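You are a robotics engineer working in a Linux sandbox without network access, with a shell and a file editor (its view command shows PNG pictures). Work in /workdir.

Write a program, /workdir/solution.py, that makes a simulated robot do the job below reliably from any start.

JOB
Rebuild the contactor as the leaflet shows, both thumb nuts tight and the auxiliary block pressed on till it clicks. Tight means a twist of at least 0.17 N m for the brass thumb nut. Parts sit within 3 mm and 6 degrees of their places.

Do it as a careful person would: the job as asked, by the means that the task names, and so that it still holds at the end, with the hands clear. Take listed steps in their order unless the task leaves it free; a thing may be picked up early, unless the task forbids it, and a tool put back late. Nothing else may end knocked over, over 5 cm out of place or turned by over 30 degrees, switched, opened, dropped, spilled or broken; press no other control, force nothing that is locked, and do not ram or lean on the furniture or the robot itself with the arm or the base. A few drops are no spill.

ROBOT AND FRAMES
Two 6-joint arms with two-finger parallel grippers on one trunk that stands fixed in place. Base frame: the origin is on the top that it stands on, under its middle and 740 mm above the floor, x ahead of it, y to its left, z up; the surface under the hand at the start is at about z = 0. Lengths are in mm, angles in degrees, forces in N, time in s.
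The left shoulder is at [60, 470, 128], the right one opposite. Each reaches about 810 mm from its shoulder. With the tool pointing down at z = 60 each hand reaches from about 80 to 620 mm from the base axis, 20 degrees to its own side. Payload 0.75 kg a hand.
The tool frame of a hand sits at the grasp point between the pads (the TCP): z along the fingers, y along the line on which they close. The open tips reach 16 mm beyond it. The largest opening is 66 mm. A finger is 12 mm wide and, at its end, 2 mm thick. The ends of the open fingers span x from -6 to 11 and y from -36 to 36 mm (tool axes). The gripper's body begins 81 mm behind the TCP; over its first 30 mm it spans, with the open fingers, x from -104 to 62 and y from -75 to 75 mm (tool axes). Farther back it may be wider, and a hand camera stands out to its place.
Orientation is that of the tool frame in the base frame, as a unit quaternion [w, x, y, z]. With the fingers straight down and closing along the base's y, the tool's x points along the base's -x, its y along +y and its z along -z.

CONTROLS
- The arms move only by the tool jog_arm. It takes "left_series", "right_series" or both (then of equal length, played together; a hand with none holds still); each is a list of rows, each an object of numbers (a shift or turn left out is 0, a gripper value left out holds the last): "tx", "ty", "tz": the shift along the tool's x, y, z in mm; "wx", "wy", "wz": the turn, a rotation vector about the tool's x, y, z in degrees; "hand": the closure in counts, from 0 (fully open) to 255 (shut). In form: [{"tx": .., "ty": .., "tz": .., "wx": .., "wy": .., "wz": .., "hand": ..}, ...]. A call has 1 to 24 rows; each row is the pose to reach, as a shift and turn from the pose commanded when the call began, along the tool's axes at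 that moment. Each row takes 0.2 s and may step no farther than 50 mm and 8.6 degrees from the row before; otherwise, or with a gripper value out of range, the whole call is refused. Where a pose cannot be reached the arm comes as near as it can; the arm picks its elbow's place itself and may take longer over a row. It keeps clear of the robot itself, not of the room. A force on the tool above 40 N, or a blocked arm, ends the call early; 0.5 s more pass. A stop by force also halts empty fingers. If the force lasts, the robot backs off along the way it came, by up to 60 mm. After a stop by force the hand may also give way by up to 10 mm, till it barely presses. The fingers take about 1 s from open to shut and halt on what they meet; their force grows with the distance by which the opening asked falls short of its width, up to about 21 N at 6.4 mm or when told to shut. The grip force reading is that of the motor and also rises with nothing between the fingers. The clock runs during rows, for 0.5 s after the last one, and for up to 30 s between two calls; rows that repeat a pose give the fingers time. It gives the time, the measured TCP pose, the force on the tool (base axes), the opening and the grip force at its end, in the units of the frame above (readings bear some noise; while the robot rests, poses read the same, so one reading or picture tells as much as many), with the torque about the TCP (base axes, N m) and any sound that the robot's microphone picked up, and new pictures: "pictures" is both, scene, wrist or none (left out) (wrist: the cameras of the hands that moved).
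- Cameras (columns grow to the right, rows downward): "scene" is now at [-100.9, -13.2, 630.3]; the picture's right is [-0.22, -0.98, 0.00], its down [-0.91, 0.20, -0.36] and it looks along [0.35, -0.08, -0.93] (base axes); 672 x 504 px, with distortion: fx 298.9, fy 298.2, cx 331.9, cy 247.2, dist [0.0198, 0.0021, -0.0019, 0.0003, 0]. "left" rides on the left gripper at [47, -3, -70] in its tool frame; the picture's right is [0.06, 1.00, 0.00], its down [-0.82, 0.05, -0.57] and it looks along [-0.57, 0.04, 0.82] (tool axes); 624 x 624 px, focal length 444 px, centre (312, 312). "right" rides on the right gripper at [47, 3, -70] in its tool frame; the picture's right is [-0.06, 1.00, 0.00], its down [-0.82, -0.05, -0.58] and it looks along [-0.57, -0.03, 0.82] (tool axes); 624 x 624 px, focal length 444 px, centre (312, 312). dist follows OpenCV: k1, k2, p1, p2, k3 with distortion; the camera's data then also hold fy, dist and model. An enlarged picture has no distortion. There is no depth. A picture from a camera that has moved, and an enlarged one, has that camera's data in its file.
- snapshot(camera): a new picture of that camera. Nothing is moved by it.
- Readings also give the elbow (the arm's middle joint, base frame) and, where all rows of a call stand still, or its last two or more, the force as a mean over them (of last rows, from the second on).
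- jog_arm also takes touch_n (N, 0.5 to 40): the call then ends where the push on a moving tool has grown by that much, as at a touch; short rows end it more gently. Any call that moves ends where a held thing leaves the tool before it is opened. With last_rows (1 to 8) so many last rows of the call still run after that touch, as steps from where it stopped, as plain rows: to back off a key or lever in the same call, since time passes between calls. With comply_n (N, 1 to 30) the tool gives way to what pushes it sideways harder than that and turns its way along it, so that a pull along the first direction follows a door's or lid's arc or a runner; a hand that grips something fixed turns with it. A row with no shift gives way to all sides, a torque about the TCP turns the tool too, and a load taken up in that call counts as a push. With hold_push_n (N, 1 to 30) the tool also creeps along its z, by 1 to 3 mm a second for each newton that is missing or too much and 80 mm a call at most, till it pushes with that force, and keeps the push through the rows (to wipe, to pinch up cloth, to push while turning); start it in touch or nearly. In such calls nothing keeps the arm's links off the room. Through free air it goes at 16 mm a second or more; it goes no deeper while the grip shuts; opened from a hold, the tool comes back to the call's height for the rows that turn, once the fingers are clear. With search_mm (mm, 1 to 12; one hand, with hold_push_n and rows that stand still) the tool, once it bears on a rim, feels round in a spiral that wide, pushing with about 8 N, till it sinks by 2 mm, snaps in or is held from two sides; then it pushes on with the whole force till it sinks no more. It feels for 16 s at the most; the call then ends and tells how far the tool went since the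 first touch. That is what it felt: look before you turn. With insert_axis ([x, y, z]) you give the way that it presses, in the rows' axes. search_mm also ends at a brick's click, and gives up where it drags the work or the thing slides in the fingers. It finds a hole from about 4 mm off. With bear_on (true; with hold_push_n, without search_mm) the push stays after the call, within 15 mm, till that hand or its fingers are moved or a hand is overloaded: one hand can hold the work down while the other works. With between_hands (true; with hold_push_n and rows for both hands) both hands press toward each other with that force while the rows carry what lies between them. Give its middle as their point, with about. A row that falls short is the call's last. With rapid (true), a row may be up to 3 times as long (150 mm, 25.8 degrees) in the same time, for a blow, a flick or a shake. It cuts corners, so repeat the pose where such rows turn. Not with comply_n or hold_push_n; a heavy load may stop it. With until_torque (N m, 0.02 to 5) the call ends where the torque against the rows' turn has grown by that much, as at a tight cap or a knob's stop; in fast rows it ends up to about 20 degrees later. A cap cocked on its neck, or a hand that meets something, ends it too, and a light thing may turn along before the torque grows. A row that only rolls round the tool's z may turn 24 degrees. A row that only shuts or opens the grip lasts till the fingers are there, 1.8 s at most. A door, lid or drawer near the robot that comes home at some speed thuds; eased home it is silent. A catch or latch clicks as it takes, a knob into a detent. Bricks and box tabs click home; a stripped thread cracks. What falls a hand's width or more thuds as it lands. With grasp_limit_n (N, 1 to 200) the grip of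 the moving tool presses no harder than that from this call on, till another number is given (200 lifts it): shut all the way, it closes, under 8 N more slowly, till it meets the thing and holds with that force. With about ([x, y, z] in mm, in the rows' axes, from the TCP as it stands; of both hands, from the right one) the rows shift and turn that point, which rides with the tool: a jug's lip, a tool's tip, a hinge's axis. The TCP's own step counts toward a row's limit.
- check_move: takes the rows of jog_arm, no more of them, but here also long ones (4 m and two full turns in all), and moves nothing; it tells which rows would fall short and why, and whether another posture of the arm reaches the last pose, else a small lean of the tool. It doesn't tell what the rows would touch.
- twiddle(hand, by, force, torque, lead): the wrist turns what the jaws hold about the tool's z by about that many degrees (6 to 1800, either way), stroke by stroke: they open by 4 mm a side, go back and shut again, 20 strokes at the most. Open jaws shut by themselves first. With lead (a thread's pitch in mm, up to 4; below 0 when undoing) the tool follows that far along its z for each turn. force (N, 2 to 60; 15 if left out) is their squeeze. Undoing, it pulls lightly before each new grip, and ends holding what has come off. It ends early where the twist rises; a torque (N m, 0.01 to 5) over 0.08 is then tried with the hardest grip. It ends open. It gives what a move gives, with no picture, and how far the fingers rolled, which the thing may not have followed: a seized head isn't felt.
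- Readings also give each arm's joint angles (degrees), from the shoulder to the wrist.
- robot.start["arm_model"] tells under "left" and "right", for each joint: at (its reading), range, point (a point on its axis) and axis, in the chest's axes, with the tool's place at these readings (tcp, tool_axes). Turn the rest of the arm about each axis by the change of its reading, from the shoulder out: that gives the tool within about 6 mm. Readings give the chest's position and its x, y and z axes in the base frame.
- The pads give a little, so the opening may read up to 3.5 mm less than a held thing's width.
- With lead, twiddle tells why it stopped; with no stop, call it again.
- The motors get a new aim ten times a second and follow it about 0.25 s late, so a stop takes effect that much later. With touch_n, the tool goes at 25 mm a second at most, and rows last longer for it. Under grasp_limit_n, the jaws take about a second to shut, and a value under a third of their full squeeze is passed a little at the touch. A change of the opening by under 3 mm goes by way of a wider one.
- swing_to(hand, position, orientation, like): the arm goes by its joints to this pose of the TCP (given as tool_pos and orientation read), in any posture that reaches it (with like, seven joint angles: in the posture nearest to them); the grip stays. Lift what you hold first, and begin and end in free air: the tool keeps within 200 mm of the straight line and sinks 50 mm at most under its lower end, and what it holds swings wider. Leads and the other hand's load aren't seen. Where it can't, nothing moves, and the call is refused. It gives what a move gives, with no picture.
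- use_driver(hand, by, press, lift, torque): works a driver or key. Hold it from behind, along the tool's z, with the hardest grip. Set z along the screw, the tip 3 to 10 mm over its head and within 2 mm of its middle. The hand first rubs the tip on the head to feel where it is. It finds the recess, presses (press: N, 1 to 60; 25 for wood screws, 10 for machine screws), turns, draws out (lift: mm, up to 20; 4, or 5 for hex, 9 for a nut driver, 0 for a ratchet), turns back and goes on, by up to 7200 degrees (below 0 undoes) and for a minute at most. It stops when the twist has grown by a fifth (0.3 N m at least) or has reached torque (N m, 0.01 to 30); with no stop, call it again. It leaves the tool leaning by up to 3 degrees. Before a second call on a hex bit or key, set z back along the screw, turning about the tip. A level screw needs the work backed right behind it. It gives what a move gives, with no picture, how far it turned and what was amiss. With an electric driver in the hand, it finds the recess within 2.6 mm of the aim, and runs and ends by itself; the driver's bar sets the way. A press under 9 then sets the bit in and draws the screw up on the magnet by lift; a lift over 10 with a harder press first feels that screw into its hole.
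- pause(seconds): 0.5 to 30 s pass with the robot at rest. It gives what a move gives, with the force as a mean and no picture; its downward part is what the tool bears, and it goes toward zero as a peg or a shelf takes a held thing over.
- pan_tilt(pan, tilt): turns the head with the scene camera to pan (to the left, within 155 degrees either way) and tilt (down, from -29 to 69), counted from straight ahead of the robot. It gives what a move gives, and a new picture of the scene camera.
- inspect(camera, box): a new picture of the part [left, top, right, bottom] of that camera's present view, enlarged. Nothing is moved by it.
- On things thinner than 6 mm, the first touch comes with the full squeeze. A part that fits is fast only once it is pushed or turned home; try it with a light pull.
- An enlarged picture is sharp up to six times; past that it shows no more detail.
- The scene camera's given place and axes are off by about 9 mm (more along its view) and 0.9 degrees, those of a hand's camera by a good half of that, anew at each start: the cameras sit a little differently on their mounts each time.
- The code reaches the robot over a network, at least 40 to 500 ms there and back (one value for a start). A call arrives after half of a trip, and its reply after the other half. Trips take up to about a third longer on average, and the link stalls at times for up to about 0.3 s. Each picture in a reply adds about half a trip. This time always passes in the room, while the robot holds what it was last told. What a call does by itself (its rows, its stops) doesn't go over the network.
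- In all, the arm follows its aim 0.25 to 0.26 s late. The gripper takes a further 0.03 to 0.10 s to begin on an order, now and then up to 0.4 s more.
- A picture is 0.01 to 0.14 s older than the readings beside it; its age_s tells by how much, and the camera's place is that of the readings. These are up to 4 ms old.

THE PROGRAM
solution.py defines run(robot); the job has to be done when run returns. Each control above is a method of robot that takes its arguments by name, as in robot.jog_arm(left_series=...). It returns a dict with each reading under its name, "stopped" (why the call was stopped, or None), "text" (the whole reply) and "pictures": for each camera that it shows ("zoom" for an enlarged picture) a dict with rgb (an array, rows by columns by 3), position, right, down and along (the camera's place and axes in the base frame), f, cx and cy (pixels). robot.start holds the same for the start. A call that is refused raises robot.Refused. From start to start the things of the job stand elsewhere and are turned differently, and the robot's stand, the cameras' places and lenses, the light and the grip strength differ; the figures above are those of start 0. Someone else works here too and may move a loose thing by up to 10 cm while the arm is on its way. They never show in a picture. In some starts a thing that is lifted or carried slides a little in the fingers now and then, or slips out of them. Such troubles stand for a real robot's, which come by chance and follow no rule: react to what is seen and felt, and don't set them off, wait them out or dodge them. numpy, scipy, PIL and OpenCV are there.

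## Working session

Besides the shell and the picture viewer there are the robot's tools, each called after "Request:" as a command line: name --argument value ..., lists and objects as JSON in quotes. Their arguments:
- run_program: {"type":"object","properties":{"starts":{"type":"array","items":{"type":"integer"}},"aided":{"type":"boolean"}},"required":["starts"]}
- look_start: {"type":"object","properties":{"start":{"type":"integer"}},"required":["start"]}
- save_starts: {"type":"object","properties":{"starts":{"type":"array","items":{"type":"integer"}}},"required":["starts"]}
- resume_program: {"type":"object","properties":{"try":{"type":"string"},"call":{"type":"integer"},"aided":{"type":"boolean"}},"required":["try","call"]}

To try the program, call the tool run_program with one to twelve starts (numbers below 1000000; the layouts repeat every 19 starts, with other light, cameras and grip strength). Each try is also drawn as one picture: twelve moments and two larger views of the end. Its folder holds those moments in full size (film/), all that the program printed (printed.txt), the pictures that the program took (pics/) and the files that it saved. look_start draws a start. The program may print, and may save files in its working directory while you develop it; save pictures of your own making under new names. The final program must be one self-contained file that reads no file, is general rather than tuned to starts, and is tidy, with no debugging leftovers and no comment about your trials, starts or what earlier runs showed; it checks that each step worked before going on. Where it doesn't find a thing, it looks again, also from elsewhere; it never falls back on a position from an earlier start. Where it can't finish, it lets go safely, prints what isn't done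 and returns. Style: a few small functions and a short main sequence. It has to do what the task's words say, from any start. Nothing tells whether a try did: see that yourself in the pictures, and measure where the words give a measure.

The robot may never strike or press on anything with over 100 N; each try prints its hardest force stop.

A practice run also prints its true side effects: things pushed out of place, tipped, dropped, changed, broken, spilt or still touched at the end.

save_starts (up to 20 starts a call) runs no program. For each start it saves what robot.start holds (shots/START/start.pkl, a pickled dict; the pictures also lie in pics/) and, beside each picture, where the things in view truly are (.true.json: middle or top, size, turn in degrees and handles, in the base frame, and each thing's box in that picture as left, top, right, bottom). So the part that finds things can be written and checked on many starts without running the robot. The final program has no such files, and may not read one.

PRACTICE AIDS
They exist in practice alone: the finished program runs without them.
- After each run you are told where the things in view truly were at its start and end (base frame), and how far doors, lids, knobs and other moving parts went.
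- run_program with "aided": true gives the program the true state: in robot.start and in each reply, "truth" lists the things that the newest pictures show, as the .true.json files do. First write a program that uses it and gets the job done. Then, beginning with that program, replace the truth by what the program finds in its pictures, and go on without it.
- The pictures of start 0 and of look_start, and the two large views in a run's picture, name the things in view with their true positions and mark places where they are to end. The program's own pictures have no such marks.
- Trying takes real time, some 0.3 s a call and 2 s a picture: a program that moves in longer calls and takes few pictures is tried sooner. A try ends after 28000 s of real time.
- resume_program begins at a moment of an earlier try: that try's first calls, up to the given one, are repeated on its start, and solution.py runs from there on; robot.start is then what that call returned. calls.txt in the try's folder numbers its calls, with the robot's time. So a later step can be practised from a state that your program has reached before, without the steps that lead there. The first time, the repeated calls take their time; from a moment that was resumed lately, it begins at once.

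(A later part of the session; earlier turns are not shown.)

```bash
cd /workdir; ls; ls dev; wc -l dev/p*.py solution.py; cat build.sh; cat dev/main_exp.py
```

```text
__pycache__
build.sh
dev
dev_v1
dev_v2
dev_v3
mont.py
pics
runs
shots
solution.py
start0
__pycache__
ba.pkl
ba.py
ba2.pkl
ex.py
hooks.py
kinfit.py
ld.py
lg.py
main_dev.py
main_exp.py
main_tiles.py
main_x1.py
main_x2.py
main_x3.py
models0.py
p0_head.py
p1_solid.py
p2_parts.py
p3_vision.py
p4_arm.py
p5_scene.py
p6_job.py
show.sh
test_survey.py
tools.py
top.py
    69 dev/p0_head.py
    88 dev/p1_solid.py
    83 dev/p2_parts.py
   219 dev/p3_vision.py
   238 dev/p4_arm.py
    68 dev/p5_scene.py
   380 dev/p6_job.py
  1259 solution.py
  2404 total
#!/bin/bash
# usage: build.sh [main file] [python lines...]
cd /workdir; M=${1:-dev/main_dev.py}; shift
( cat dev/p[0-9]_*.py dev/hooks.py; echo "RESUME=None; UPTO=99"; for l in "$@"; do echo "$l"; done; cat $M ) > solution.py
python3 -m py_compile solution.py
def _truth(robot,kind,near):
    r=robot.snapshot(camera='scene')
    t=min([t for t in r['truth'] if kind in t['name']],key=lambda t:norm(np.array(t['centre'][:2])-near[:2,3]))
    note('TRUE',t); return t
def _photos(job,arm,label):
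    """views of what lies on the bench"""
    out=[]
    for turn,h in ((0,55),(70,75)):
        job.travel(arm,arm.bench@pose((0,0,h+16),(0,0,-turn*arm.sign))@DOWN)
        v=arm.look(); out.append(dict(rgb=v.rgb,f=v.f,centre=v.centre,eye=v.eye,doubt=v.doubt,opening=arm.opening,mount=arm.mount))
    _pk.dump(dict(views=out,bench=arm.bench,others=[(p.kind,p.pose) for p in job.loose+job.built]),open('lie_%s.pkl'%label,'wb'))
def _cycle(job,kind):
    """tips a part through all its lies with the true lie known by counting"""
    part=next(p for p in job.loose if p.kind==kind); arm=job.nearest_arm(part.pose)
    job.pick(arm,part,job.best_hold(arm,part))
    job.put_down(arm,arm.bench@max(part.flips(),key=lambda f:(f@inv(arm.load))[0,0])); part.pose=arm.bench
    _photos(job,arm,kind+'0'); _truth(job.robot,kind,arm.bench)
    for k,lie in enumerate([(0,90),(0,180),(0,-90),(0,0)]):
        note('== tipping to',lie)
        job.pick(arm,part,part.hold(33))
        job.put_down(arm,level(arm.picked_at),part.hold(-47)@arm.load)
        _photos(job,arm,kind+str(k+1)); t=_truth(job.robot,kind,arm.bench)
        if k<3:
            arm.go_home(); v=overview(job.robot,0); _pk.dump(dict(rgb=v.rgb,eye=v.eye),open('over_%s%d.pkl'%(kind,k+1),'wb'))
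        job.loose.remove(part); part=Part(kind,pose((*t['centre'][:2],10),(0,0,yaw_of(arm.bench))),lie); job.loose.insert(0,part)
        part.round=False
        if kind=='nut' and lie==(0,0): part.round=True
    _checkpoint(job,'cycled')
def run(robot):
    robot=_Spy(robot)
    try:
        job=Job(robot); job.survey()
        for arm in job.arms: job.get_bearings(arm)
        _checkpoint(job,'bearings')
        by=job.base.pose[1,3]
        if abs(by-60)<6: steps=[('core',0),('coil',0),('armature',0),'bridge',('deck',0),('bridge',0)]
        elif abs(by+48)<6: steps=[('deck',0),('hood',0),'nut',('nut',46)]
        elif abs(by-38)<6: steps=[('deck',0),('hood',0),('nut',46),('nut',-46),('block',0)]
        else: steps=[('deck',0),('hood',0),('nut',-46),('nut',46),('block',0)]
        for step in steps:
            note('=====',step,'%.0f'%_time.process_time())
            if isinstance(step,str): _cycle(job,step); continue
            part=job.fit(*step)
            if step[0]=='nut': job.tighten(part)
            _checkpoint(job,step[0])
    except Trouble as e:
        note('TROUBLE',str(e))
    finally:
        _pk.dump(_LOG,open('log.pkl','wb'))
        print(' '*2500)
```

```bash
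cd /workdir; cat dev/p0_head.py dev/p1_solid.py dev/p2_parts.py
```

```text
import cv2
import numpy as np
from numpy.linalg import inv
from scipy.spatial.transform import Rotation

# ---------------------------------------------------------------- poses (4 x 4, mm and degrees)


def pose(shift=(0, 0, 0), turn=(0, 0, 0)):
    T = np.eye(4)
    T[:3, :3] = Rotation.from_rotvec(np.asarray(turn, float), degrees=True).as_matrix()
    T[:3, 3] = shift
    return T


def six(T):
    """The shift and the rotation vector of a pose."""
    return np.r_[T[:3, 3], Rotation.from_matrix(T[:3, :3]).as_rotvec(degrees=True)]


def carry(T, points):
    return np.asarray(points, float) @ T[:3, :3].T + T[:3, 3]


def adjoint(T):
    """Takes a small shift and turn from a frame at T over to the frame that T is given in."""
    R, out = T[:3, :3], np.zeros((6, 6))
    out[:3, :3] = out[3:, 3:] = R
    out[:3, 3:] = np.radians(np.cross(T[:3, 3], R.T).T)
    return out


def shifted(T, shift):
    return pose(shift) @ T


def raised(T, height):
    return shifted(T, (0, 0, height))


def norm(v):
    return np.linalg.norm(v, axis=-1)


def unit(v):
    return v / (norm(v)[..., None] + 1e-9)


def yaw_of(T):
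    return np.degrees(np.arctan2(T[1, 0], T[0, 0]))


def yaw_to(start, end):
    return np.degrees(np.arctan2(end[1] - start[1], end[0] - start[0]))


def tilt_of(T):
    return np.degrees(np.arccos(np.clip(T[2, 2], -1, 1)))


def wrap(angle, period=360):
    return (angle + period / 2) % period - period / 2


def level(T):
    return pose(T[:3, 3], (0, 0, yaw_of(T)))


DOWN = pose(turn=(180, 0, 0))

# ---------------------------------------------------------------- shapes, made of convex solids

PAINT = dict(unknown=(128, 128, 128), mat=(105, 150, 115), wood=(215, 185, 130), black=(28, 27, 25),
             plate=(160, 158, 150), steel=(140, 138, 128), iron=(135, 135, 128), copper=(185, 100, 45),
             silver=(215, 212, 205), beige=(160, 155, 128), tape=(140, 105, 25), brass=(185, 140, 50),
             red=(170, 45, 40), brown=(135, 88, 68), grey=(175, 175, 165), white=(195, 190, 175),
             blue=(70, 100, 180), hole=(45, 38, 28), finger=(28, 28, 25), veil=(28, 28, 25))
PAINT_NO = {name: k for k, name in enumerate(PAINT)}
DARK = [PAINT_NO["black"], PAINT_NO["finger"]]
CHROMA = np.float32([1, 1.5, 1.5])


def lab(rgb):
    return cv2.cvtColor(np.asarray(rgb, np.float32) / 255, cv2.COLOR_RGB2Lab) * CHROMA


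PAINT_LAB = lab([list(PAINT.values())])[0]


def loft(low, high, paint, traced=True):
    """A convex solid between two anticlockwise rings; only traced solids give edges to look for."""
    return np.array(low, float), np.array(high, float), PAINT_NO[paint], traced


def prism(ring, z, paint, traced=True):
    return loft(*[np.c_[ring, np.full(len(ring), height)] for height in z], paint, traced)


def rounded(size, corner):
    signs, angles = ((1, 1), (-1, 1), (-1, -1), (1, -1)), (0, 30, 60, 90) if corner else (0,)
    turns = [(sign, np.radians(90 * k + t)) for k, sign in enumerate(signs) for t in angles]
    return np.array([(np.array(size) / 2 - corner) * sign + corner * np.array([np.cos(t), np.sin(t)])
                     for sign, t in turns])


def box(size, z, paint, at=(0, 0), corner=0, traced=True):
    return prism(rounded(size, corner) + at, z, paint, traced)


def disc(width, z, paint, at=(0, 0), sides=16, traced=True):
    t = np.arange(sides) * 2 * np.pi / sides
    return prism(at + np.c_[np.cos(t), np.sin(t)] * width / (1 + np.cos(np.pi / sides)), z, paint, traced)


def frame(size, window, z, paint, corner=0, traced=True):
    """A box with a rectangular window through it."""
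    (a, _), (c, d), ring = size, window, rounded(size, corner)
    side = np.vstack([ring[:len(ring) // 2], [(-a / 2, d / 2), (a / 2, d / 2)]])
    return ([prism(s * side, z, paint, traced) for s in (-1, 1)]
            + [box(((a - c) / 2, d), z, paint, (s * (a + c) / 4, 0), traced=traced) for s in (-1, 1)])


def pairs(x, y=0):
    return sorted({(a * x, b * y) for a in (-1, 1) for b in (-1, 1)})


class Shape:
    """Corners, face planes and edges of a list of solids, put at a pose."""

    def __init__(self, solids, T=np.eye(4)):
        corners, planes, edges, paints, self.spans, self.solids = [], [], [], [], [], solids
        v = f = 0
        for low, high, paint, traced in solids:
            n = len(low)
            i, j = np.arange(n), (np.arange(n) + 1) % n
            normals = np.vstack([unit(np.cross(low[j] - low, high - low)), [0, 0, -1], [0, 0, 1]])
            normals, low, high = normals @ T[:3, :3].T, carry(T, low), carry(T, high)
            planes.append(np.c_[normals, (normals * np.vstack([low, low[:1], high[:1]])).sum(1)])
            corners.append(np.vstack([low, high]))
            paints += [paint] * (n + 2)
            if traced:
                edges += [np.c_[v + i, v + j, f + i, np.full(n, f + n)],
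                          np.c_[v + n + i, v + n + j, f + i, np.full(n, f + n + 1)],
                          np.c_[v + j, v + n + j, f + i, f + j]]
            self.spans.append((v, f, f + n + 2))
            v, f = v + 2 * n, f + n + 2
        self.corners, self.planes = np.vstack(corners), np.vstack(planes)
        self.edges, self.paints = np.vstack(edges), np.array(paints)
        self.sharp = (self.planes[self.edges[:, 2], :3] * self.planes[self.edges[:, 3], :3]).sum(1) < 0.7
        self.low, self.high = self.corners.min(0), self.corners.max(0)
        self.middle = (self.low + self.high) / 2

    def tipped(self, yaw, tip):
        """The same shape, turned by yaw and tipped about y, lying on the level over the origin."""
        T = pose(turn=(0, tip, 0)) @ pose(turn=(0, 0, yaw))
        turned = Shape(self.solids, T)
        return Shape(self.solids, shifted(T, -np.r_[turned.middle[:2], turned.low[2]]))

# ---------------------------------------------------------------- the contactor's parts
# Each has its foot at z = 0 and its x along the contactor's length.

STUDS, POSTS = (-46, 46), (-22, 0, 22)


def base_solids():
    solids = [box((158.7, 118.9), (0, 7.3), "plate", corner=2), box((135.7, 55.6), (7.3, 7.5), "black", corner=2),
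              box((110.2, 59.6), (7.3, 13), "black", corner=1)]
    solids += [disc(6.6, (7.3, 7.8), "steel", at) for at in pairs(69, 49)]
    solids += [disc(5.9, (7.5, 11.5), "silver", at) for at in pairs(62, 20)]
    solids += [box((18.7, 55.4), (13, 53.5), "black", at) for at in pairs(46.5)]
    solids += [box((14.4, 55.4), (53.5, 69.9), "black", at) for at in pairs(48.6)]
    solids += [box((4.3, 22), (53.5, 69.9), "black", at) for at in pairs(39.3, 16.7)]
    return solids + [disc(4.95, (69.9, 113), "steel", (x, 0)) for x in STUDS]


def core_solids():
    solids = [box((65.8, 17.9), (0, 12), "iron"), box((13.9, 17.9), (12, 36), "iron")]
    solids += [box((8.9, 17.9), (12, 36), "iron", at) for at in pairs(28.45)]
    return solids + [box((2.4, 17.92), (35.5, 36.02), "copper", at) for at in pairs(28.45)]


def coil_solids():
    flange, window, lining = (45.05, 48.05), (15.25, 19.2), (17.2, 21.2)
    return (frame(flange, window, (0, 1.2), "beige", 2.5) + frame(flange, window, (20.5, 21.7), "beige", 2.5)
            + frame((42.7, 46), lining, (1.2, 20.5), "tape", 5) + frame(lining, window, (1.2, 20.5), "beige")
            + [disc(4.8, (21.7, 22.9), "brass", (15 * s, 18 * s)) for s in (-1, 1)])


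def armature_solids():
    solids = [box((66, 17.75), (0, 9.5), "iron"), box((67.9, 22), (9.5, 15.75), "red", corner=0.8)]
    solids += [box((7, 9.9), (0.9, 15.3), "red", at) for at in pairs(37.45)]
    solids += [box((8.9, 12.9), (15.75, 32.25), "red", (x, 0)) for x in POSTS]
    return solids + [box((3.95, 7.9), (32.25, 41.3), "red", (x, 0)) for x in POSTS]


def deck_solids():
    solids = frame((111, 55.6), (55.2, 15.2), (0, 9.85), "brown", 2)
    solids += [disc(5.9, (9, 9.87), "hole", (x, 0)) for x in STUDS]
    for x, side in [(x, side) for x in POSTS for side in (-1, 1)]:
        solids += [box((7.85, 7.85), (9.85, 11.8), "copper", (x, 13.55 * side)),
                   disc(5.6, (11.8, 11.95), "silver", (x, 13.55 * side)),
                   disc(4.7, (9.85, 12.2), "silver", (x, 24.9 * side))]
    return solids


def bridge_solids():
    return (frame((10.75, 33.85), (5.05, 9.15), (0, 8.7), "copper", 1.2)
            + [disc(6.3, (8.7, 8.8), "silver", at) for at in pairs(0, 12.55)])


def hood_solids():
    solids = [box((112, 43), (0, 21.25), "grey", corner=1.5)] + frame((28.6, 20.4), (24.5, 15.1), (21.25, 27.7), "grey")
    solids += [disc(6, (20, 21.27), "hole", (x, 0)) for x in STUDS]
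    return solids + [box((1.5, 43.04), (4.5, 21.1), "hole", (x + k, 0)) for x in POSTS for k in (-4, 0, 4)]


def nut_solids():
    return [disc(23.4, (4.5, 14.5), "brass", sides=32), disc(14, (0, 4.5), "brass", traced=False),
            disc(5.4, (13.5, 14.52), "hole")]


def block_solids():
    return ([box((31.5, 41.4), (6.6, 24.75), "white", corner=1), box((31.5, 15.75), (24.75, 31.3), "black", corner=1),
             box((7, 7), (30, 31.4), "blue"), box((21, 13), (0, 6.6), "white", traced=False)]
            + [disc(5.2, (24.75, 26.35), "steel", at) for at in pairs(7.9, 14.4)])


def finger_shape(opening, paint="veil"):
    def ring(side, back, front, thickness, z):
        near, far = sorted((side * opening / 2, side * (opening / 2 + thickness)))
        return [(front, far, z), (back, far, z), (back, near, z), (front, near, z)]
    blades = [loft(ring(s, -12.9, 24.7, 19.7, -50), ring(s, -1.9, 8.3, 1.2, 16), paint) for s in (-1, 1)]
    return Shape(blades + [box((44, 60), (-62, -41), "veil", at, traced=False) for at in
                           ((5, -opening / 2 - 44), (5, opening / 2 + 44))])


SHAPES = dict(base=Shape(base_solids()), core=Shape(core_solids()), coil=Shape(coil_solids()),
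              armature=Shape(armature_solids()), deck=Shape(deck_solids()), bridge=Shape(bridge_solids()),
              hood=Shape(hood_solids()), nut=Shape(nut_solids()), block=Shape(block_solids()),
              board=Shape([box((198.7, 228.9), (0, 10), "wood", corner=1.5)]))
```

```bash
cd /workdir; cat dev/p3_vision.py dev/p4_arm.py
```

```text
# ---------------------------------------------------------------- fitting shapes to pictures


class View:
    """A picture. Its bodies are pairs of a shape and its pose in the camera's frame."""

    def __init__(self, picture):
        self.rgb = np.asarray(picture["rgb"])
        self.f = float(picture["f"])
        self.centre = np.array([picture["cx"], picture["cy"]]) - 0.5
        self.lens = np.vstack([np.c_[self.f * np.eye(2), self.centre], (0, 0, 1)])
        self.size = np.array(self.rgb.shape[1::-1])
        self.lab = cv2.GaussianBlur(lab(self.rgb), (0, 0), 0.7)
        self.slope_maps, self.hidden = {}, []
        self.told = np.eye(4)
        u, _, vt = np.linalg.svd(np.c_[picture["right"], picture["down"], picture["along"]])
        self.told[:3, :3], self.told[:3, 3] = u @ vt, picture["position"]

    def pixels(self, points):
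        return self.centre + self.f * points[..., :2] / np.maximum(points[..., 2:], 1)

    def rays(self, pixels):
        return np.c_[(pixels - self.centre) / self.f, np.ones(len(pixels))]

    def inside(self, pixels, margin=3):
        return ((pixels > margin) & (pixels < self.size - 1 - margin)).all(-1)

    def cast(self, pixels, bodies):
        """Depth, paint and face normal of what the bodies show at these pixels."""
        rays = self.rays(pixels)
        depth, paint, normal = np.full(len(rays), 1e6), np.zeros(len(rays), int), np.zeros((len(rays), 3))
        for shape, T in bodies:
            corners = carry(T, shape.corners)
            spots, firsts = self.pixels(corners), [span[0] for span in shape.spans]
            lows, highs = np.minimum.reduceat(spots, firsts), np.maximum.reduceat(spots, firsts)
            near = np.flatnonzero(((pixels >= lows.min(0)) & (pixels <= highs.max(0))).all(1))
            if not len(near) or corners[:, 2].max() < 1:
                continue
            normals = shape.planes[:, :3] @ T[:3, :3].T
            offsets = shape.planes[:, 3] + normals @ T[:3, 3]
            x, y = pixels[near].T
            for (_, a, b), low, high in zip(shape.spans, lows, highs):
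                k = near[(x >= low[0]) & (x <= high[0]) & (y >= low[1]) & (y <= high[1])]
                if len(k):
                    slope = rays[k] @ normals[a:b].T + 1e-12
                    t = offsets[a:b] / slope
                    entry = np.where(slope < 0, t, -1e9)
                    t_in, face = entry.max(1), a + entry.argmax(1)
                    hit = (t_in <= np.where(slope > 0, t, 1e9).min(1)) & (t_in > 1) & (t_in < depth[k] + 1e-3)
                    k, face = k[hit], face[hit]
                    depth[k], paint[k], normal[k] = t_in[hit], shape.paints[face], normals[face]
        return depth, paint, normal

    def colours(self, pixels):
        flat = pixels.reshape(len(pixels), -1, 2).astype(np.float32)
        out = cv2.remap(self.lab, flat, None, cv2.INTER_LINEAR, borderMode=cv2.BORDER_REPLICATE)
        return out.reshape(pixels.shape[:-1] + (3,))

    def slopes(self, shrink, pad):
        """Colour slopes (3 along x, 3 along y) of the shrunk picture, levelled to a length under 1."""
        if shrink not in self.slope_maps:
            small = cv2.GaussianBlur(self.lab, (0, 0), 0.6 * shrink)[::shrink, ::shrink]
            g = np.dstack([cv2.Sobel(small, cv2.CV_32F, 1 - k, k, scale=0.25) for k in (0, 1)])
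            self.slope_maps[shrink] = g / np.sqrt((g * g).sum(-1, keepdims=True) + 60)
        return np.pad(self.slope_maps[shrink], ((pad, pad), (pad, pad), (0, 0)))


class Outline:
    """Points on the edges of some bodies that should show in a view, and the colour step at each.

    The bodies are given in a frame of their own, which lies at T in the camera's frame."""

    def __init__(self, view, bodies, T, others=(), step=5.0):
        found = [self.edge_points(view, shape, at, T, step) for shape, at in bodies]
        self.points, self.tangents = (np.vstack([part[k] for part in found]) for k in (0, 1))
        self.source = np.vstack([np.c_[np.full(len(part[2]), k), part[2]] for k, part in enumerate(found)])
        spots, across, points = self.project(view, T)
        probes = np.vstack([spots, spots - 1.5 * across, spots + 1.5 * across])
        depth, paint, normal = view.cast(probes, [(s, T @ at) for s, at in bodies] + list(others))
        depth, paint, normal = depth.reshape(3, -1), paint.reshape(3, -1), normal.reshape(3, -1, 3)
        z = points[:, 2]
        change = PAINT_LAB[paint[2]] - PAINT_LAB[paint[1]]
        crease = (normal[1] * normal[2]).sum(1) < 0.7
        keep = (depth[0] > z - 0.4) & (depth[1:].min(0) > z * 0.97) & ((paint[1] != paint[2]) | crease)
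        keep &= ~np.isin(paint[1:], DARK).all(0) & (paint != PAINT_NO["veil"]).all(0)
        signed = (paint[1:].min(0) > 0) & (norm(change) > 22)
        self.change = (unit(change) * signed[:, None])[keep]
        self.weight = np.where(paint[1] == paint[2], 0.5, 1.0)[keep]
        self.points, self.tangents, self.source = self.points[keep], self.tangents[keep], self.source[keep]

    @staticmethod
    def edge_points(view, shape, at, T, step):
        eye = inv(T @ at)[:3, 3]
        facing = (shape.planes[:, :3] @ eye > shape.planes[:, 3])[shape.edges[:, 2:]].sum(1)
        edges = shape.edges[(facing == 1) | ((facing == 2) & shape.sharp)]
        a, b = (carry(at, shape.corners[edges[:, k]]) for k in (0, 1))
        ends = carry(T, a), carry(T, b)
        length = np.minimum(norm(view.pixels(ends[0]) - view.pixels(ends[1])), 1500) + 1e-6
        length[(ends[0][:, 2] < 5) | (ends[1][:, 2] < 5)] = 1e-6
        total = np.cumsum(length)
        along = np.arange(step / 2, total[-1], step)
        k = np.searchsorted(total, along)
        t = 1 - (total[k] - along) / length[k]
        points = a[k] + t[:, None] * (b - a)[k]
        keep = view.inside(view.pixels(carry(T, points)))
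        return points[keep], unit(b - a)[k][keep], np.c_[edges[k, :2], t][keep]

    def project(self, view, T):
        points = carry(T, self.points)
        spots = view.pixels(points)
        along = unit(view.pixels(carry(T, self.points + 0.1 * self.tangents)) - spots)
        return spots, along[:, ::-1] * (1, -1), points

    def strength(self, steps):
        """How well colour steps (points, samples, 3) agree with the steps expected."""
        size = norm(steps)
        ahead = np.maximum((steps * self.change[:, None]).sum(-1), 0)
        return np.where(self.change.any(1)[:, None], np.maximum(ahead, 0.25 * size), size)

    def match(self, view, T, reach):
        """The place of the best edge across each point, within reach pixels, and its weight."""
        spots, across, _ = self.project(view, T)
        offsets = np.arange(-reach - 1.5, reach + 1.6, 0.5)
        line = spots[:, None] + offsets[:, None] * across[:, None]
        side = (across[:, ::-1] * (1, -1))[:, None]
        profile = sum(view.colours(line + k * side) for k in (-1.5, 0, 1.5)) / 3
        score = self.strength(profile[:, 4:] - profile[:, :-4])
        left, mid, right, offsets = score[:, :-2], score[:, 1:-1], score[:, 2:], offsets[3:-3]
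        merit = np.where((mid >= left) & (mid > right), np.sqrt(mid), 0) * np.exp(-0.7 * (offsets / reach) ** 2)
        rows, best = np.arange(len(spots)), merit.argmax(1)
        l, m, r = left[rows, best], mid[rows, best], right[rows, best]
        offset = offsets[best] + np.clip(0.25 * (r - l) / np.maximum(2 * m - l - r, 1e-6), -0.25, 0.25)
        weight = np.clip((m - 2) / 8, 0, 1) * (merit[rows, best] > 0) * view.inside(spots) * self.weight
        return spots + offset[:, None] * across, across, weight

    def slide(self, view, T, reach, shrink, count=2):
        """The best few shifts of the whole outline in the picture, as (score, shift)."""
        spots, across, _ = self.project(view, T)
        k = np.flatnonzero(view.inside(spots))
        k = k[::len(k) // 300 + 1]
        if len(k) < 8:
            return []
        pad = int(reach / shrink) + 1
        cells = np.lib.stride_tricks.sliding_window_view(view.slopes(shrink, pad + 1), (2 * pad + 1,) * 2, (0, 1))
        x, y = np.round(spots[k] / shrink).astype(int).T + 1
        cells, across = cells[y, x].reshape(len(k), 2, 3, -1), across[k].astype(np.float32)
        steps = cells[:, 0] * across[:, :1, None] + cells[:, 1] * across[:, 1:, None]
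        power = (steps * steps).sum(1)
        ahead = np.maximum(np.einsum("nc,ncs->ns", self.change[k].astype(np.float32), steps), 0)
        agree = np.where(self.change[k].any(1)[:, None], 1.3 * ahead * np.sqrt(power), power - 0.25)
        score = (self.weight[k] @ agree / self.weight[k].sum()).reshape(2 * pad + 1, -1)
        y, x = np.nonzero(score >= cv2.dilate(score, np.ones((5, 5))))
        return [(score[y[i], x[i]], (np.array([x[i], y[i]]) - pad) * shrink) for i in np.argsort(-score[y, x])[:count]]

    def quality(self, view, T):
        """The share of the outline that lies on an edge in the picture."""
        if len(self.points) < 8:
            return 0.0
        found, _, weight = self.match(view, T, 2.5)
        miss = norm(found - self.project(view, T)[0])
        return float((weight * np.exp(-(miss / 1.2) ** 2)).sum() / self.weight.sum())


def spread(sigma):
    return np.diag(np.square(sigma)).astype(float) if np.ndim(sigma) == 1 else sigma


def image_motion(view, T, points, across):
    """How far the points move across the picture for each mm and degree that their frame moves."""
    seen = carry(T, points)
    pull = np.c_[across, -(across * seen[:, :2]).sum(1) / seen[:, 2]] * view.f / seen[:, 2:] @ T[:3, :3]
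    return np.c_[pull, np.radians(np.cross(points, pull))]


def refine(view, outline, T, prior, sigma, reaches):
    """Pulls an outline onto the picture's edges. sigma tells, along the outline's own axes, how far
    it may be from the prior pose. Gives the pose and its covariance."""
    hessian = stiffness = inv(spread(sigma))
    for reach in reaches if len(outline.points) >= 8 else ():
        found, across, weight = outline.match(view, T, reach)
        for _ in range(3):
            miss = ((found - view.pixels(carry(T, outline.points))) * across).sum(1)
            jac = image_motion(view, T, outline.points, across)
            w = 0.5 * weight / (1 + (miss / (0.3 * reach)) ** 2) ** 2 / (0.25 * reach) ** 2
            hessian = jac.T @ (jac * w[:, None]) + stiffness
            move = np.linalg.solve(hessian, jac.T @ (w * miss) - stiffness @ six(inv(prior) @ T))
            T = T @ pose(move[:3], move[3:])
    return T, inv(hessian)


def locate(view, bodies, prior, sigma, others=(), starts=None, keep=3):
    """Finds the bodies near a prior pose in the camera's frame: (pose, covariance, quality)."""
    sigma, trials, outline = spread(sigma), [], None
    for T in [prior] if starts is None else starts:
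        outline = Outline(view, bodies, T, others)
        if len(outline.points) < 8:
            continue
        middle = np.tile(outline.points.mean(0), (2, 1))
        jac = image_motion(view, T, middle, np.eye(2))
        blur = jac @ sigma @ jac.T + np.eye(2)
        reach = min(2.5 * np.sqrt(blur.diagonal().max()) + 3, 90)
        shrink = int(np.clip(round(reach / 14), 1, 4))
        for score, shift in outline.slide(view, T, reach, shrink):
            goal, moved = view.pixels(carry(T, middle[0])) + shift, T
            for _ in range(2):
                move = sigma @ jac.T @ np.linalg.solve(blur, goal - view.pixels(carry(moved, middle[0])))
                moved = moved @ pose(move[:3], move[3:])
            trials.append((score, moved, T, shrink))
    best = (prior, sigma, 0.0)
    for _, T, start, shrink in sorted(trials, key=lambda trial: -trial[0])[:keep]:
        T, _ = refine(view, Outline(view, bodies, T, others), T, start, sigma, (2 + 2.5 * shrink, 2 + 1.5 * shrink, 3.5))
        outline = Outline(view, bodies, T, others, 3.5)
        T, cov = refine(view, outline, T, start, sigma, (3.5, 2.5, 2))
        quality = outline.quality(view, T)
        if quality > best[2]:
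            best = (T, cov, quality)
    return best


# ---------------------------------------------------------------- an arm and its camera

FULL_OPENING, FINGER_TIP = 66, 16
EASY_REACH, LONGEST_REACH = 555, 597  # from the shoulder to the wrist
DRAG = np.array([0.28, 0.6, 0.3, 0.12, 0.1, 0.25])  # how far each joint trails its command, in degrees
FLEX = [1.2, 1.2, 1.2, 0.3, 0.3, 0.3]  # the part of the tool's error that changes with the posture
HAND_BODY = [(-104, 0, -81), (-60, 0, -81), (62, 0, -70), (0, -75, -81), (0, 75, -81)]  # its outermost points
ROW_KEYS = ("tx", "ty", "tz", "wx", "wy", "wz")


class Trouble(Exception):
    pass


def closure(opening):
    return float(np.clip(255 * (1 - opening / FULL_OPENING), 0, 255))


class Arm:
    """One arm. Its poses are true ones: the readings, set right by what its camera has seen."""

    def __init__(self, robot, side):
        self.robot, self.side, self.sign = robot, side, 1 if side == "left" else -1
        model = robot.start["arm_model"][side]
        self.joints = [k for k, (low, high) in enumerate(model["range"]) if high > low]
        self.zero = np.array(model["at"])[self.joints]
        self.axes = unit(np.array(model["axis"]))[self.joints]
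        self.points = np.array(model["point"])[self.joints] + robot.start["chest position"]
        self.tool = pose(np.add(model["tcp"], robot.start["chest position"]))
        self.tool[:3, :3] = Rotation.from_matrix(np.transpose(model["tool_axes"])).as_matrix()
        self.errors = np.zeros(15)  # of the six joints' readings, of the shoulder's place, and the flex
        self.doubt = spread([1, 0.8, 0.8, 3, 3, 4, 3, 3, 2] + FLEX)
        self.slack, self.clicks = np.zeros(6), 0
        self.held, self.load, self.held_width = None, None, 0  # the part in the fingers and its pose on the tool
        self.read(robot.start)
        self.looked_from, self.roll_sign = self.q, np.sign(self.chain(self.q)[1][5, 5])
        self.mount = self.find_mount(View(robot.start["pictures"][side]))

    def chain(self, q):
        """The tool's pose at these joint angles, and its motion along its own axes for a degree of each."""
        T, motions = np.eye(4), []
        turns = Rotation.from_rotvec(self.axes * (q - self.zero)[:, None], degrees=True).as_matrix()
        for axis, point, R in zip(self.axes, self.points, turns):
            motions.append((T[:3, :3] @ axis, carry(T, point)))
            T = T @ np.block([[R, (point - R @ point)[:, None]], [np.zeros(3), 1]])
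        T = T @ self.tool
        axes, points = np.transpose(motions, (1, 0, 2))
        return T, np.hstack([np.radians(np.cross(axes, T[:3, 3] - points)) @ T[:3, :3], axes @ T[:3, :3]]).T

    def solve(self, T, q):
        for _ in range(30):
            now, jac = self.chain(q)
            step = np.linalg.solve(jac, six(inv(now) @ T))
            q = q + step / max(1, abs(step).max() / 20)
            if abs(step).max() < 1e-3:
                break
        return q

    def pose_at(self, q):
        joints, place, *flex = np.split(self.errors, (6, 9, 12))
        return shifted(self.chain(q + joints)[0], place) @ pose(*flex)

    def angles_for(self, T, q):
        joints, place, *flex = np.split(self.errors, (6, 9, 12))
        return self.solve(shifted(T @ inv(pose(*flex)), -place), q + joints) - joints

    @property
    def pose(self):
        return self.pose_at(self.q)

    def read(self, reply):
        w, x, y, z = reply[self.side + "_orientation"]
        told = pose(reply[self.side + "_tool_pos"], Rotation.from_quat([x, y, z, w]).as_rotvec(degrees=True))
        self.q = self.solve(told, np.array(reply[self.side + "_joint angles"])[self.joints])
        self.opening, self.force = reply[self.side + "_width"], np.array(reply[self.side + "_contact_force"])
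        self.twist = told[:3, 2] @ reply[self.side + "_moment"]
        return reply

    def find_mount(self, view):
        """The camera's true pose on the tool, from where it sees the fingers."""
        told = inv(view.told) @ self.pose
        starts = [shifted(told, (0, 0, z)) for z in (-8, -4, 0, 4, 8)]
        fingers = [(finger_shape(self.opening, "finger"), np.eye(4))]
        return inv(locate(view, fingers, told, [4, 4, 4, 0.5, 0.5, 0.5], starts=starts)[0])

    def jog(self, rows, **options):
        try:
            reply = self.read(self.robot.jog_arm(**{self.side + "_series": rows}, **options))
        except self.robot.Refused as refusal:
            raise Trouble(f"a move was refused ({refusal})") from None
        self.clicks += "click" in reply["text"] or "snap" in reply["text"]
        if reply["stopped"]:
            self.slack = np.zeros(6)
        if self.held and self.opening < self.held_width - 3:
            part, self.held.pose, self.held = self.held, self.pose @ self.load, None
            raise Trouble(f"the {part.kind} left the fingers")
        return reply

    def follow(self, path, slack, **options):
        """Runs through joint angles, with the commands leading them by slack. False if it was stopped."""
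        start = self.chain(self.q + self.slack)[0]
        rows = [dict(zip(ROW_KEYS, six(inv(start) @ self.chain(q + slack)[0]).tolist())) for q in path]
        try:
            stopped = self.jog(rows, **options)["stopped"]
        except Trouble:
            self.slack = np.zeros(6)
            raise
        if not stopped:
            self.slack = path[-1] + slack - self.q
        return not stopped

    def to_wrist(self, T):
        """From the shoulder to the wrist, with the tool at this pose."""
        return carry(T @ inv(self.tool), self.points[4]) - self.points[1]

    def move(self, goal, speed=150):
        """Goes straight to a pose through free air, at about this many mm a second."""
        if not 100 < norm(self.to_wrist(goal)) < LONGEST_REACH:
            raise Trouble(f"the {self.side} arm can't reach so far")
        start, first, last = self.pose, self.q, self.angles_for(goal, self.nearest_roll(goal))
        count = int(np.ceil(1.4 * max(norm(goal[:3, 3] - start[:3, 3]) / (0.2 * speed), abs(last - first).max() / 6.5,
                                      norm(six(inv(start) @ goal)[3:]) / 6.5, 0.5)))
        path = []
        for t in np.arange(1, count + 1) / count:
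            t -= 0.05 * np.sin(2 * np.pi * t)
            q = first + t * (last - first)
            T = self.pose_at(q)
            T[:3, 3] = start[:3, 3] + t * (goal[:3, 3] - start[:3, 3])
            path.append(self.angles_for(T, q))
        for k in range(0, count, 24):
            part, before = path[k:k + 24], self.q
            ending = part[-1] - (part[-4] if len(part) > 6 else before)
            slack = np.where(abs(ending) > 0.3, np.sign(ending) * DRAG, np.clip(self.slack, -2 * DRAG, 2 * DRAG))
            if not self.follow(part, slack):
                raise Trouble(f"the {self.side} arm met something")
            self.slack = np.where(abs(self.q - before) > 2, slack, self.slack)

    def go_home(self):
        """Parks the hand on its own side, where it hides nothing from the head."""
        self.move(pose((190, 260 * self.sign, 200), (0, 0, 90 * self.sign)) @ DOWN)

    def rise(self, height, speed=100):
        """Goes straight up till the TCP is at this height."""
        if height > self.pose[2, 3] + 2:
            self.move(raised(self.pose, height - self.pose[2, 3]), speed)

    def draw_up(self, height):
        """Lifts the tool slowly and straight, as out of a socket."""
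        path = [self.angles_for(raised(self.pose, z), self.q) for z in np.arange(1, height + 0.5)]
        lifting = (abs(path[-1] - self.q) > 0.01 * height) * (0, 1, 1, 0, 1, 0)
        if not self.follow(path, np.where(lifting, np.sign(path[-1] - self.q) * DRAG, self.slack)):
            raise Trouble(f"the {self.side} hand is caught")

    def sink(self, goal, push=5, within=99.0, play=0.0, patience=1):
        """Lowers the tool to a pose in small steps and steers at each, except for the first mm of play.
        It waits where it is farther aside than a funnel that ends within so many mm of the pose.
        False if something holds it up against a push of so many N for as many steps as it has patience."""
        down = np.sign(self.angles_for(raised(self.pose, -1), self.q) - self.q) * (0, 1, 1, 0, 0, 0)
        slack = np.where(down * self.slack < abs(down) * DRAG, down * DRAG, self.slack)
        lag, stalls, waits, height = -3, 0, 0, None
        while True:
            *aside, above = self.pose[:3, 3] - goal[:3, 3]
            touching, wait = self.force[2] > push, norm(aside) > within + 0.2 * max(above, 0) and waits < 10
            if above < 0.6 and not wait:
                return True
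            stalls += height is not None and (touching or lag > 10)
            if stalls >= patience:
                return False
            step = 0 if wait or touching else np.clip(above / 3.5, 1.5, 8)
            height = height if wait and height is not None else max(above, 0)
            target = shifted(goal, (*np.multiply(aside, min(1, play / norm(aside))), height))
            aim = self.angles_for(target, self.q)
            lower = self.angles_for(raised(target, -step), aim) - aim
            if not self.follow([self.q + (0 if touching else 0.6) * (aim - self.q) + lower], slack):
                return False
            sunk = above - (self.pose[2, 3] - goal[2, 3])
            lag = 0 if sunk > max(0.7 * step, 1) else lag + step - sunk
            slack, waits, height = self.slack, waits + wait, height if wait else max(above - sunk, 0)
            note("  sink", inv(goal) @ self.pose, lag, self.force, wait)

    def relax(self):
        self.follow([self.q], np.zeros(6))

    def nearest_roll(self, goal):
        """The present joint angles, with the arm and the wrist turned toward a pose."""
        q, shoulder = self.q.copy(), self.points[0]
        for joint, angle in ((0, lambda T: yaw_to(shoulder, T[:3, 3])), (5, yaw_of)):
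            now, jac = self.chain(q)
            q[joint] = wrap(q[joint] + wrap(angle(goal) - angle(now)) * np.sign(now[2, :3] @ jac[3:, joint]))
        return q

    def settle(self, goal, within=2.0):
        """Goes to a pose and corrects till the tool rests within so many mm of it."""
        for _ in range(5):
            self.move(goal, 120)
            miss = self.pose[:3, 3] - goal[:3, 3]
            if norm(miss[:2]) < within and abs(miss[2]) < 3:
                break

    def roll(self, angle, step, opening, **options):
        """Sets the fingers, then turns the wrist alone by so many degrees a row. Gives the angle turned."""
        count, start, aim = int(abs(angle) / step) + 1, self.q[5], self.q + self.slack
        rows = [dict(wz=angle * min(k / count, 1), hand=closure(opening)) for k in range(count + 2)]
        if not self.jog(rows, **options)["stopped"]:
            self.slack = aim + (0, 0, 0, 0, 0, angle * self.roll_sign) - self.q
        return (self.q[5] - start) * self.roll_sign

    def grip(self, opening):
        self.held = None
        self.jog([dict(hand=closure(opening))] * 2)

    def look(self):
        """A picture, with the camera's pose (eye), the doubt about that, and what the hand itself hides."""
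        view = View(self.jog([dict(tx=0)], pictures="wrist")["pictures"][self.side])
        kept = np.r_[np.ones(9), np.full(6, np.exp(-(2 + norm(self.q - self.looked_from)) / 60))]
        self.errors, self.looked_from = self.errors * kept, self.q
        self.doubt = self.doubt * np.outer(kept, kept) + spread([0] * 9 + FLEX) * (1 - kept ** 2)
        view.hidden = [(finger_shape(self.opening - 1), inv(self.mount))]
        self.stamp(view)
        return view

    def stamp(self, view):
        jac = self.sensitivity()
        view.eye, view.doubt = self.pose @ self.mount, jac @ self.doubt @ jac.T

    def sensitivity(self):
        """How the camera moves, along its own axes, with each of the errors."""
        T, jac = self.chain(self.q + self.errors[:6])
        return adjoint(inv(self.mount)) @ np.hstack([jac, np.vstack([T[:3, :3].T, np.zeros((3, 3))]), np.eye(6)])

    def learn(self, view, eye, doubt):
        """Takes in the camera's pose as a picture showed it, and the doubt that is left about it."""
        gain = self.doubt @ self.sensitivity().T @ inv(view.doubt)
        for _ in range(4):
            self.errors += gain @ six(inv(self.pose @ self.mount) @ eye)
        self.doubt -= gain @ (view.doubt - doubt) @ gain.T
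        self.stamp(view)
```

```bash
cd /workdir; cat dev/p5_scene.py dev/hooks.py dev/show.sh dev/ld.py
```

```text
# ---------------------------------------------------------------- searching the table

MAST = Shape([disc(100, (0, 40), "grey", sides=48), box((200, 80), (40, 41), "veil", (-110, 0), traced=False),
              disc(300, (-1, 0), "mat", traced=False)])
PANS = (0, 20, -20)
TABLE = [(x, y, 5) for x in (-10, 130, 270) for y in range(-350, 351, 140)]


def overview(robot, pan):
    """The table as seen straight down from the head, pieced together from enlarged pictures.
    The foot of the head's mast, at the origin, shows where the camera truly is."""
    robot.pan_tilt(pan=pan, tilt=68)
    tiles = [View(robot.inspect(camera="scene", box=[left, top, left + 184, top + 138])["pictures"]["zoom"])
             for top in (128, 262) for left in (64, 244, 424)]
    eye = pose(tiles[0].told[:3, 3], (0, 0, -90)) @ DOWN
    picture = dict(rgb=np.zeros((680, 1360, 3), np.uint8), f=900, cx=680, cy=660,
                   position=eye[:3, 3], right=eye[:3, 0], down=eye[:3, 1], along=eye[:3, 2])
    lens = View(picture).lens
    for tile in tiles:
        warp = lens @ eye[:3, :3].T @ tile.told[:3, :3] @ inv(tile.lens)
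        cv2.warpPerspective(cv2.GaussianBlur(tile.rgb, (0, 0), 0.5), warp, (1360, 680), picture["rgb"],
                            cv2.INTER_LINEAR, cv2.BORDER_TRANSPARENT)
    view = View(picture)
    starts = [inv(raised(eye, z)) for z in (-24, -12, 0, 12, 24)]
    T, _, quality = locate(view, [(MAST, np.eye(4))], inv(eye), [12, 12, 12, 0.01, 0.01, 0.01], starts=starts)
    view.eye = inv(T) if quality > 0.5 else eye
    return view


def tint_match(view, bodies, others):
    """1 where the picture has the mean tint of the bodies' paints, less the more it differs,
    and 0 where other bodies stand in front of them or in their place."""
    spots = view.pixels(np.vstack([carry(T, shape.corners) for shape, T in bodies]))
    grid = np.stack(np.meshgrid(*np.linspace(spots.min(0), spots.max(0), 30).T), -1).reshape(-1, 2)
    depth, paint, _ = view.cast(grid, bodies)
    if np.mean((view.cast(grid, others)[0] < depth + 3)[paint > 0]) > 0.4:
        return 0
    seen, due = (tints[paint > 0, 1:].mean(0) for tints in (view.colours(grid), PAINT_LAB[paint]))
    return min(1, ((20 + 0.3 * norm(due)) / norm(seen - due)) ** 2)


def distinct(hits, count):
    """The best few of some (score, pose), without those that lie near a better one."""
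    kept = []
    for hit in sorted(hits, key=lambda hit: -hit[0]):
        if len(kept) < count and all(norm(hit[1][:2, 3] - other[1][:2, 3]) > 15 for other in kept):
            kept.append(hit)
    return kept


def search(view, bodies, places, turns, others=()):
    """Where some bodies show that stand on the level around these places: (score, pose), best first."""
    size, seen, hits, found = norm(bodies[0][0].high - bodies[0][0].low), inv(view.eye), [], []
    for T in [pose(place, (0, 0, turn)) for place in places for turn in turns]:
        spot, eye = (seen @ T)[:3, 3], view.eye[:3, 3]
        outline = Outline(view, bodies, seen @ T, view.hidden, step=view.f / spot[2] * (2 + size / 18))
        for score, shift in outline.slide(view, seen @ T, 104, 3 + (size > 60)):
            ray = view.eye[:3, :3] @ view.rays(view.pixels(spot[None]) + shift)[0]
            hits.append((score, pose(eye + ray * (T[2, 3] - eye[2]) / ray[2], (0, 0, yaw_of(T)))))
    for _, T in distinct(hits, 6):
        starts = [seen @ T @ pose(turn=(0, 0, turn)) for turn in (0, -6, 6, -12, 12, 84, 90, 96)[:len(turns)]]
        T, _, quality = locate(view, bodies, seen @ T, [6, 6, 6, 0.7, 0.7, 5], view.hidden, starts)
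        if quality > 0.3:
            tint = tint_match(view, [(shape, T @ at) for shape, at in bodies], others)
            found.append((quality * tint, level(view.eye @ T)))
    return distinct(found, 6)

# ======================= development hooks
import pickle as _pk, os as _os, time as _time, sys as _sys
np.set_printoptions(suppress=True,linewidth=200,precision=2)
_N=[0]; _LOG=[]; _PIC=[0]
def note(label,*a):
    print('%4d'%_N[0],label,*[six(x) if getattr(x,'shape',None)==(4,4) else (round(x,2) if isinstance(x,float) else x) for x in a])
class _Spy:
    def __init__(s,r): s._r=r; s.start=r.start; s.Refused=r.Refused
    def __getattr__(s,n):
        f=getattr(s._r,n)
        def g(**kw):
            r=f(**kw); _N[0]+=1
            _LOG.append((n,kw,{k:v for k,v in r.items() if k not in('pictures','truth')}))
            if r.get('stopped'): note('STOPPED',n,r['stopped'])
            for l in r['text'].split('\n'):
                if not any(l.startswith(w) for w in ('taken','time','left_','right_','chest','head pan','left joints','right joints','stops so','stopped')) and n not in('inspect','pan_tilt'): note('TEXT',l[:400])
            return r
        return g
_locate=locate
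_KIND={id(s):k for k,s in SHAPES.items()}
def locate(view,bodies,prior,sigma,others=(),starts=None,keep=3):
    t0=_time.process_time()
    T,cov,q=_locate(view,bodies,prior,sigma,others,starts,keep)
    name=_KIND.get(id(bodies[0][0]),'fingers')
    if _SAVE:
        _os.makedirs('fits',exist_ok=True); _PIC[0]+=1
        if not hasattr(view,'_im'): view._im=cv2.resize((255*(view.rgb/255.)**.75).astype(np.uint8),None,fx=1.5,fy=1.5,interpolation=cv2.INTER_CUBIC); view._k=0; view._n=_N[0]
        ol=Outline(view,bodies,T,others,4)
        if len(ol.points):
            for p in (ol.project(view,T)[0]+.5)*1.5-.5: cv2.circle(view._im,(int(p[0]*16),int(p[1]*16)),12,[(0,255,255),(255,0,255),(255,255,0)][view._k%3],-1,cv2.LINE_AA,4)
        cv2.putText(view._im,'%d %s %.2f'%(view._n,name,q),(5,20+22*view._k),0,.7,(255,255,0),2); view._k+=1
        cv2.imwrite('fits/%04d%s.jpg'%(view._n,'' if _N[0] else '_%d'%_PIC[0]),view._im[...,::-1])
        _pk.dump(dict(n=view._n,name=name,bodies=[(_KIND.get(id(s)),a) for s,a in bodies],prior=prior,sigma=sigma,others=[(_KIND.get(id(s)) or s.corners,a) for s,a in others],starts=starts,T=T,q=q),open('fits/%04d_%d.pkl'%(view._n,view._k),'wb'))
    note('   fit',name,q,inv(prior)@T,'sd',np.sqrt(cov.diagonal()),'%.1fs'%(_time.process_time()-t0))
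    return T,cov,q
_SAVE=True
def _truth_parts(truth):
    out=[]
    for t in truth:
        for key,kind in (('base','base'),('core','core'),('coil','coil'),('armature','armature'),('deck','deck'),('hood','hood'),('bridge','bridge'),('nut','nut'),('auxiliary','block')):
            if key in t['name']: out.append(Part(kind,pose(t['centre'][:2]+[t['foot_top_z'][0]],(0,0,t['yaw']))))
    return out
class _P(_pk.Pickler):
    def persistent_id(s,o):
        if isinstance(o,_Spy): return 'robot'
        if isinstance(o,Shape) and id(o) in _KIND: return 'shape '+_KIND[id(o)]
        if isinstance(o,type) and o.__name__ in ('Job','Arm','Head','Part','View','Shape'): return 'class '+o.__name__
def _checkpoint(job,label):
    job._n=_N[0]; _P(open('cp_%04d.pkl'%_N[0],'wb')).dump(job); note('CHECKPOINT',label)
def _restore(robot,path):
    class U(_pk.Unpickler):
        def persistent_load(s,k): return robot if k=='robot' else SHAPES[k[6:]] if k[0]=='s' else globals()[k[6:]]
    job=U(open(path,'rb')).load(); _N[0]=job._n
    return job
def _compare(job,arm,seat):
    view=job.head.zoom(seat[:3,3],250); part=arm.held; part.pose=arm.pose@arm.load
    T,_,q=find(view,[job.base]+job.fitted,[1,1,.1,.02,.02,.5],[part]); view.eye=job.base.pose@inv(T); view.doubt*=.01
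    T,_,q=find(view,[part],[1,1,.2,.2,.2,.5],[job.base]+job.fitted)
    note('COMPARE arm',inv(seat)@part.pose,'head',inv(seat)@view.eye@T)
def _tr(robot,label,*keys):
    r=robot.snapshot(camera='scene')
    note(label,'TRUE',' | '.join('%s %d %d foot %d tilt %d yaw %d'%(t['name'].split()[-1],*t['centre'][:2],t['foot_top_z'][0],t['tilt'],t['yaw']) for t in r.get('truth',[]) if any(k in t['name'] for k in keys)))
#!/bin/bash
# show.sh [run prefix] [from pattern]
cd /workdir; R=$(ls -d runs/${1}* | tail -n 1); echo $R; sed -n "/${2:-.}/,\$p" $R/printed.txt | grep -v -E "${3:-sink}|^ *$" | sed -E 's/ sd \[.*//; s/ +/ /g' | cut -c1-220
import sys,pickle,numpy as np
sys.path.insert(0,'/workdir')
import solution as S
from solution import *
def load(p):
    class U(pickle.Unpickler):
        def persistent_load(s,k): return None if k=='robot' else S.SHAPES[k[6:]] if k[0]=='s' else getattr(S,k[6:])
    return U(open(p,'rb')).load()
```

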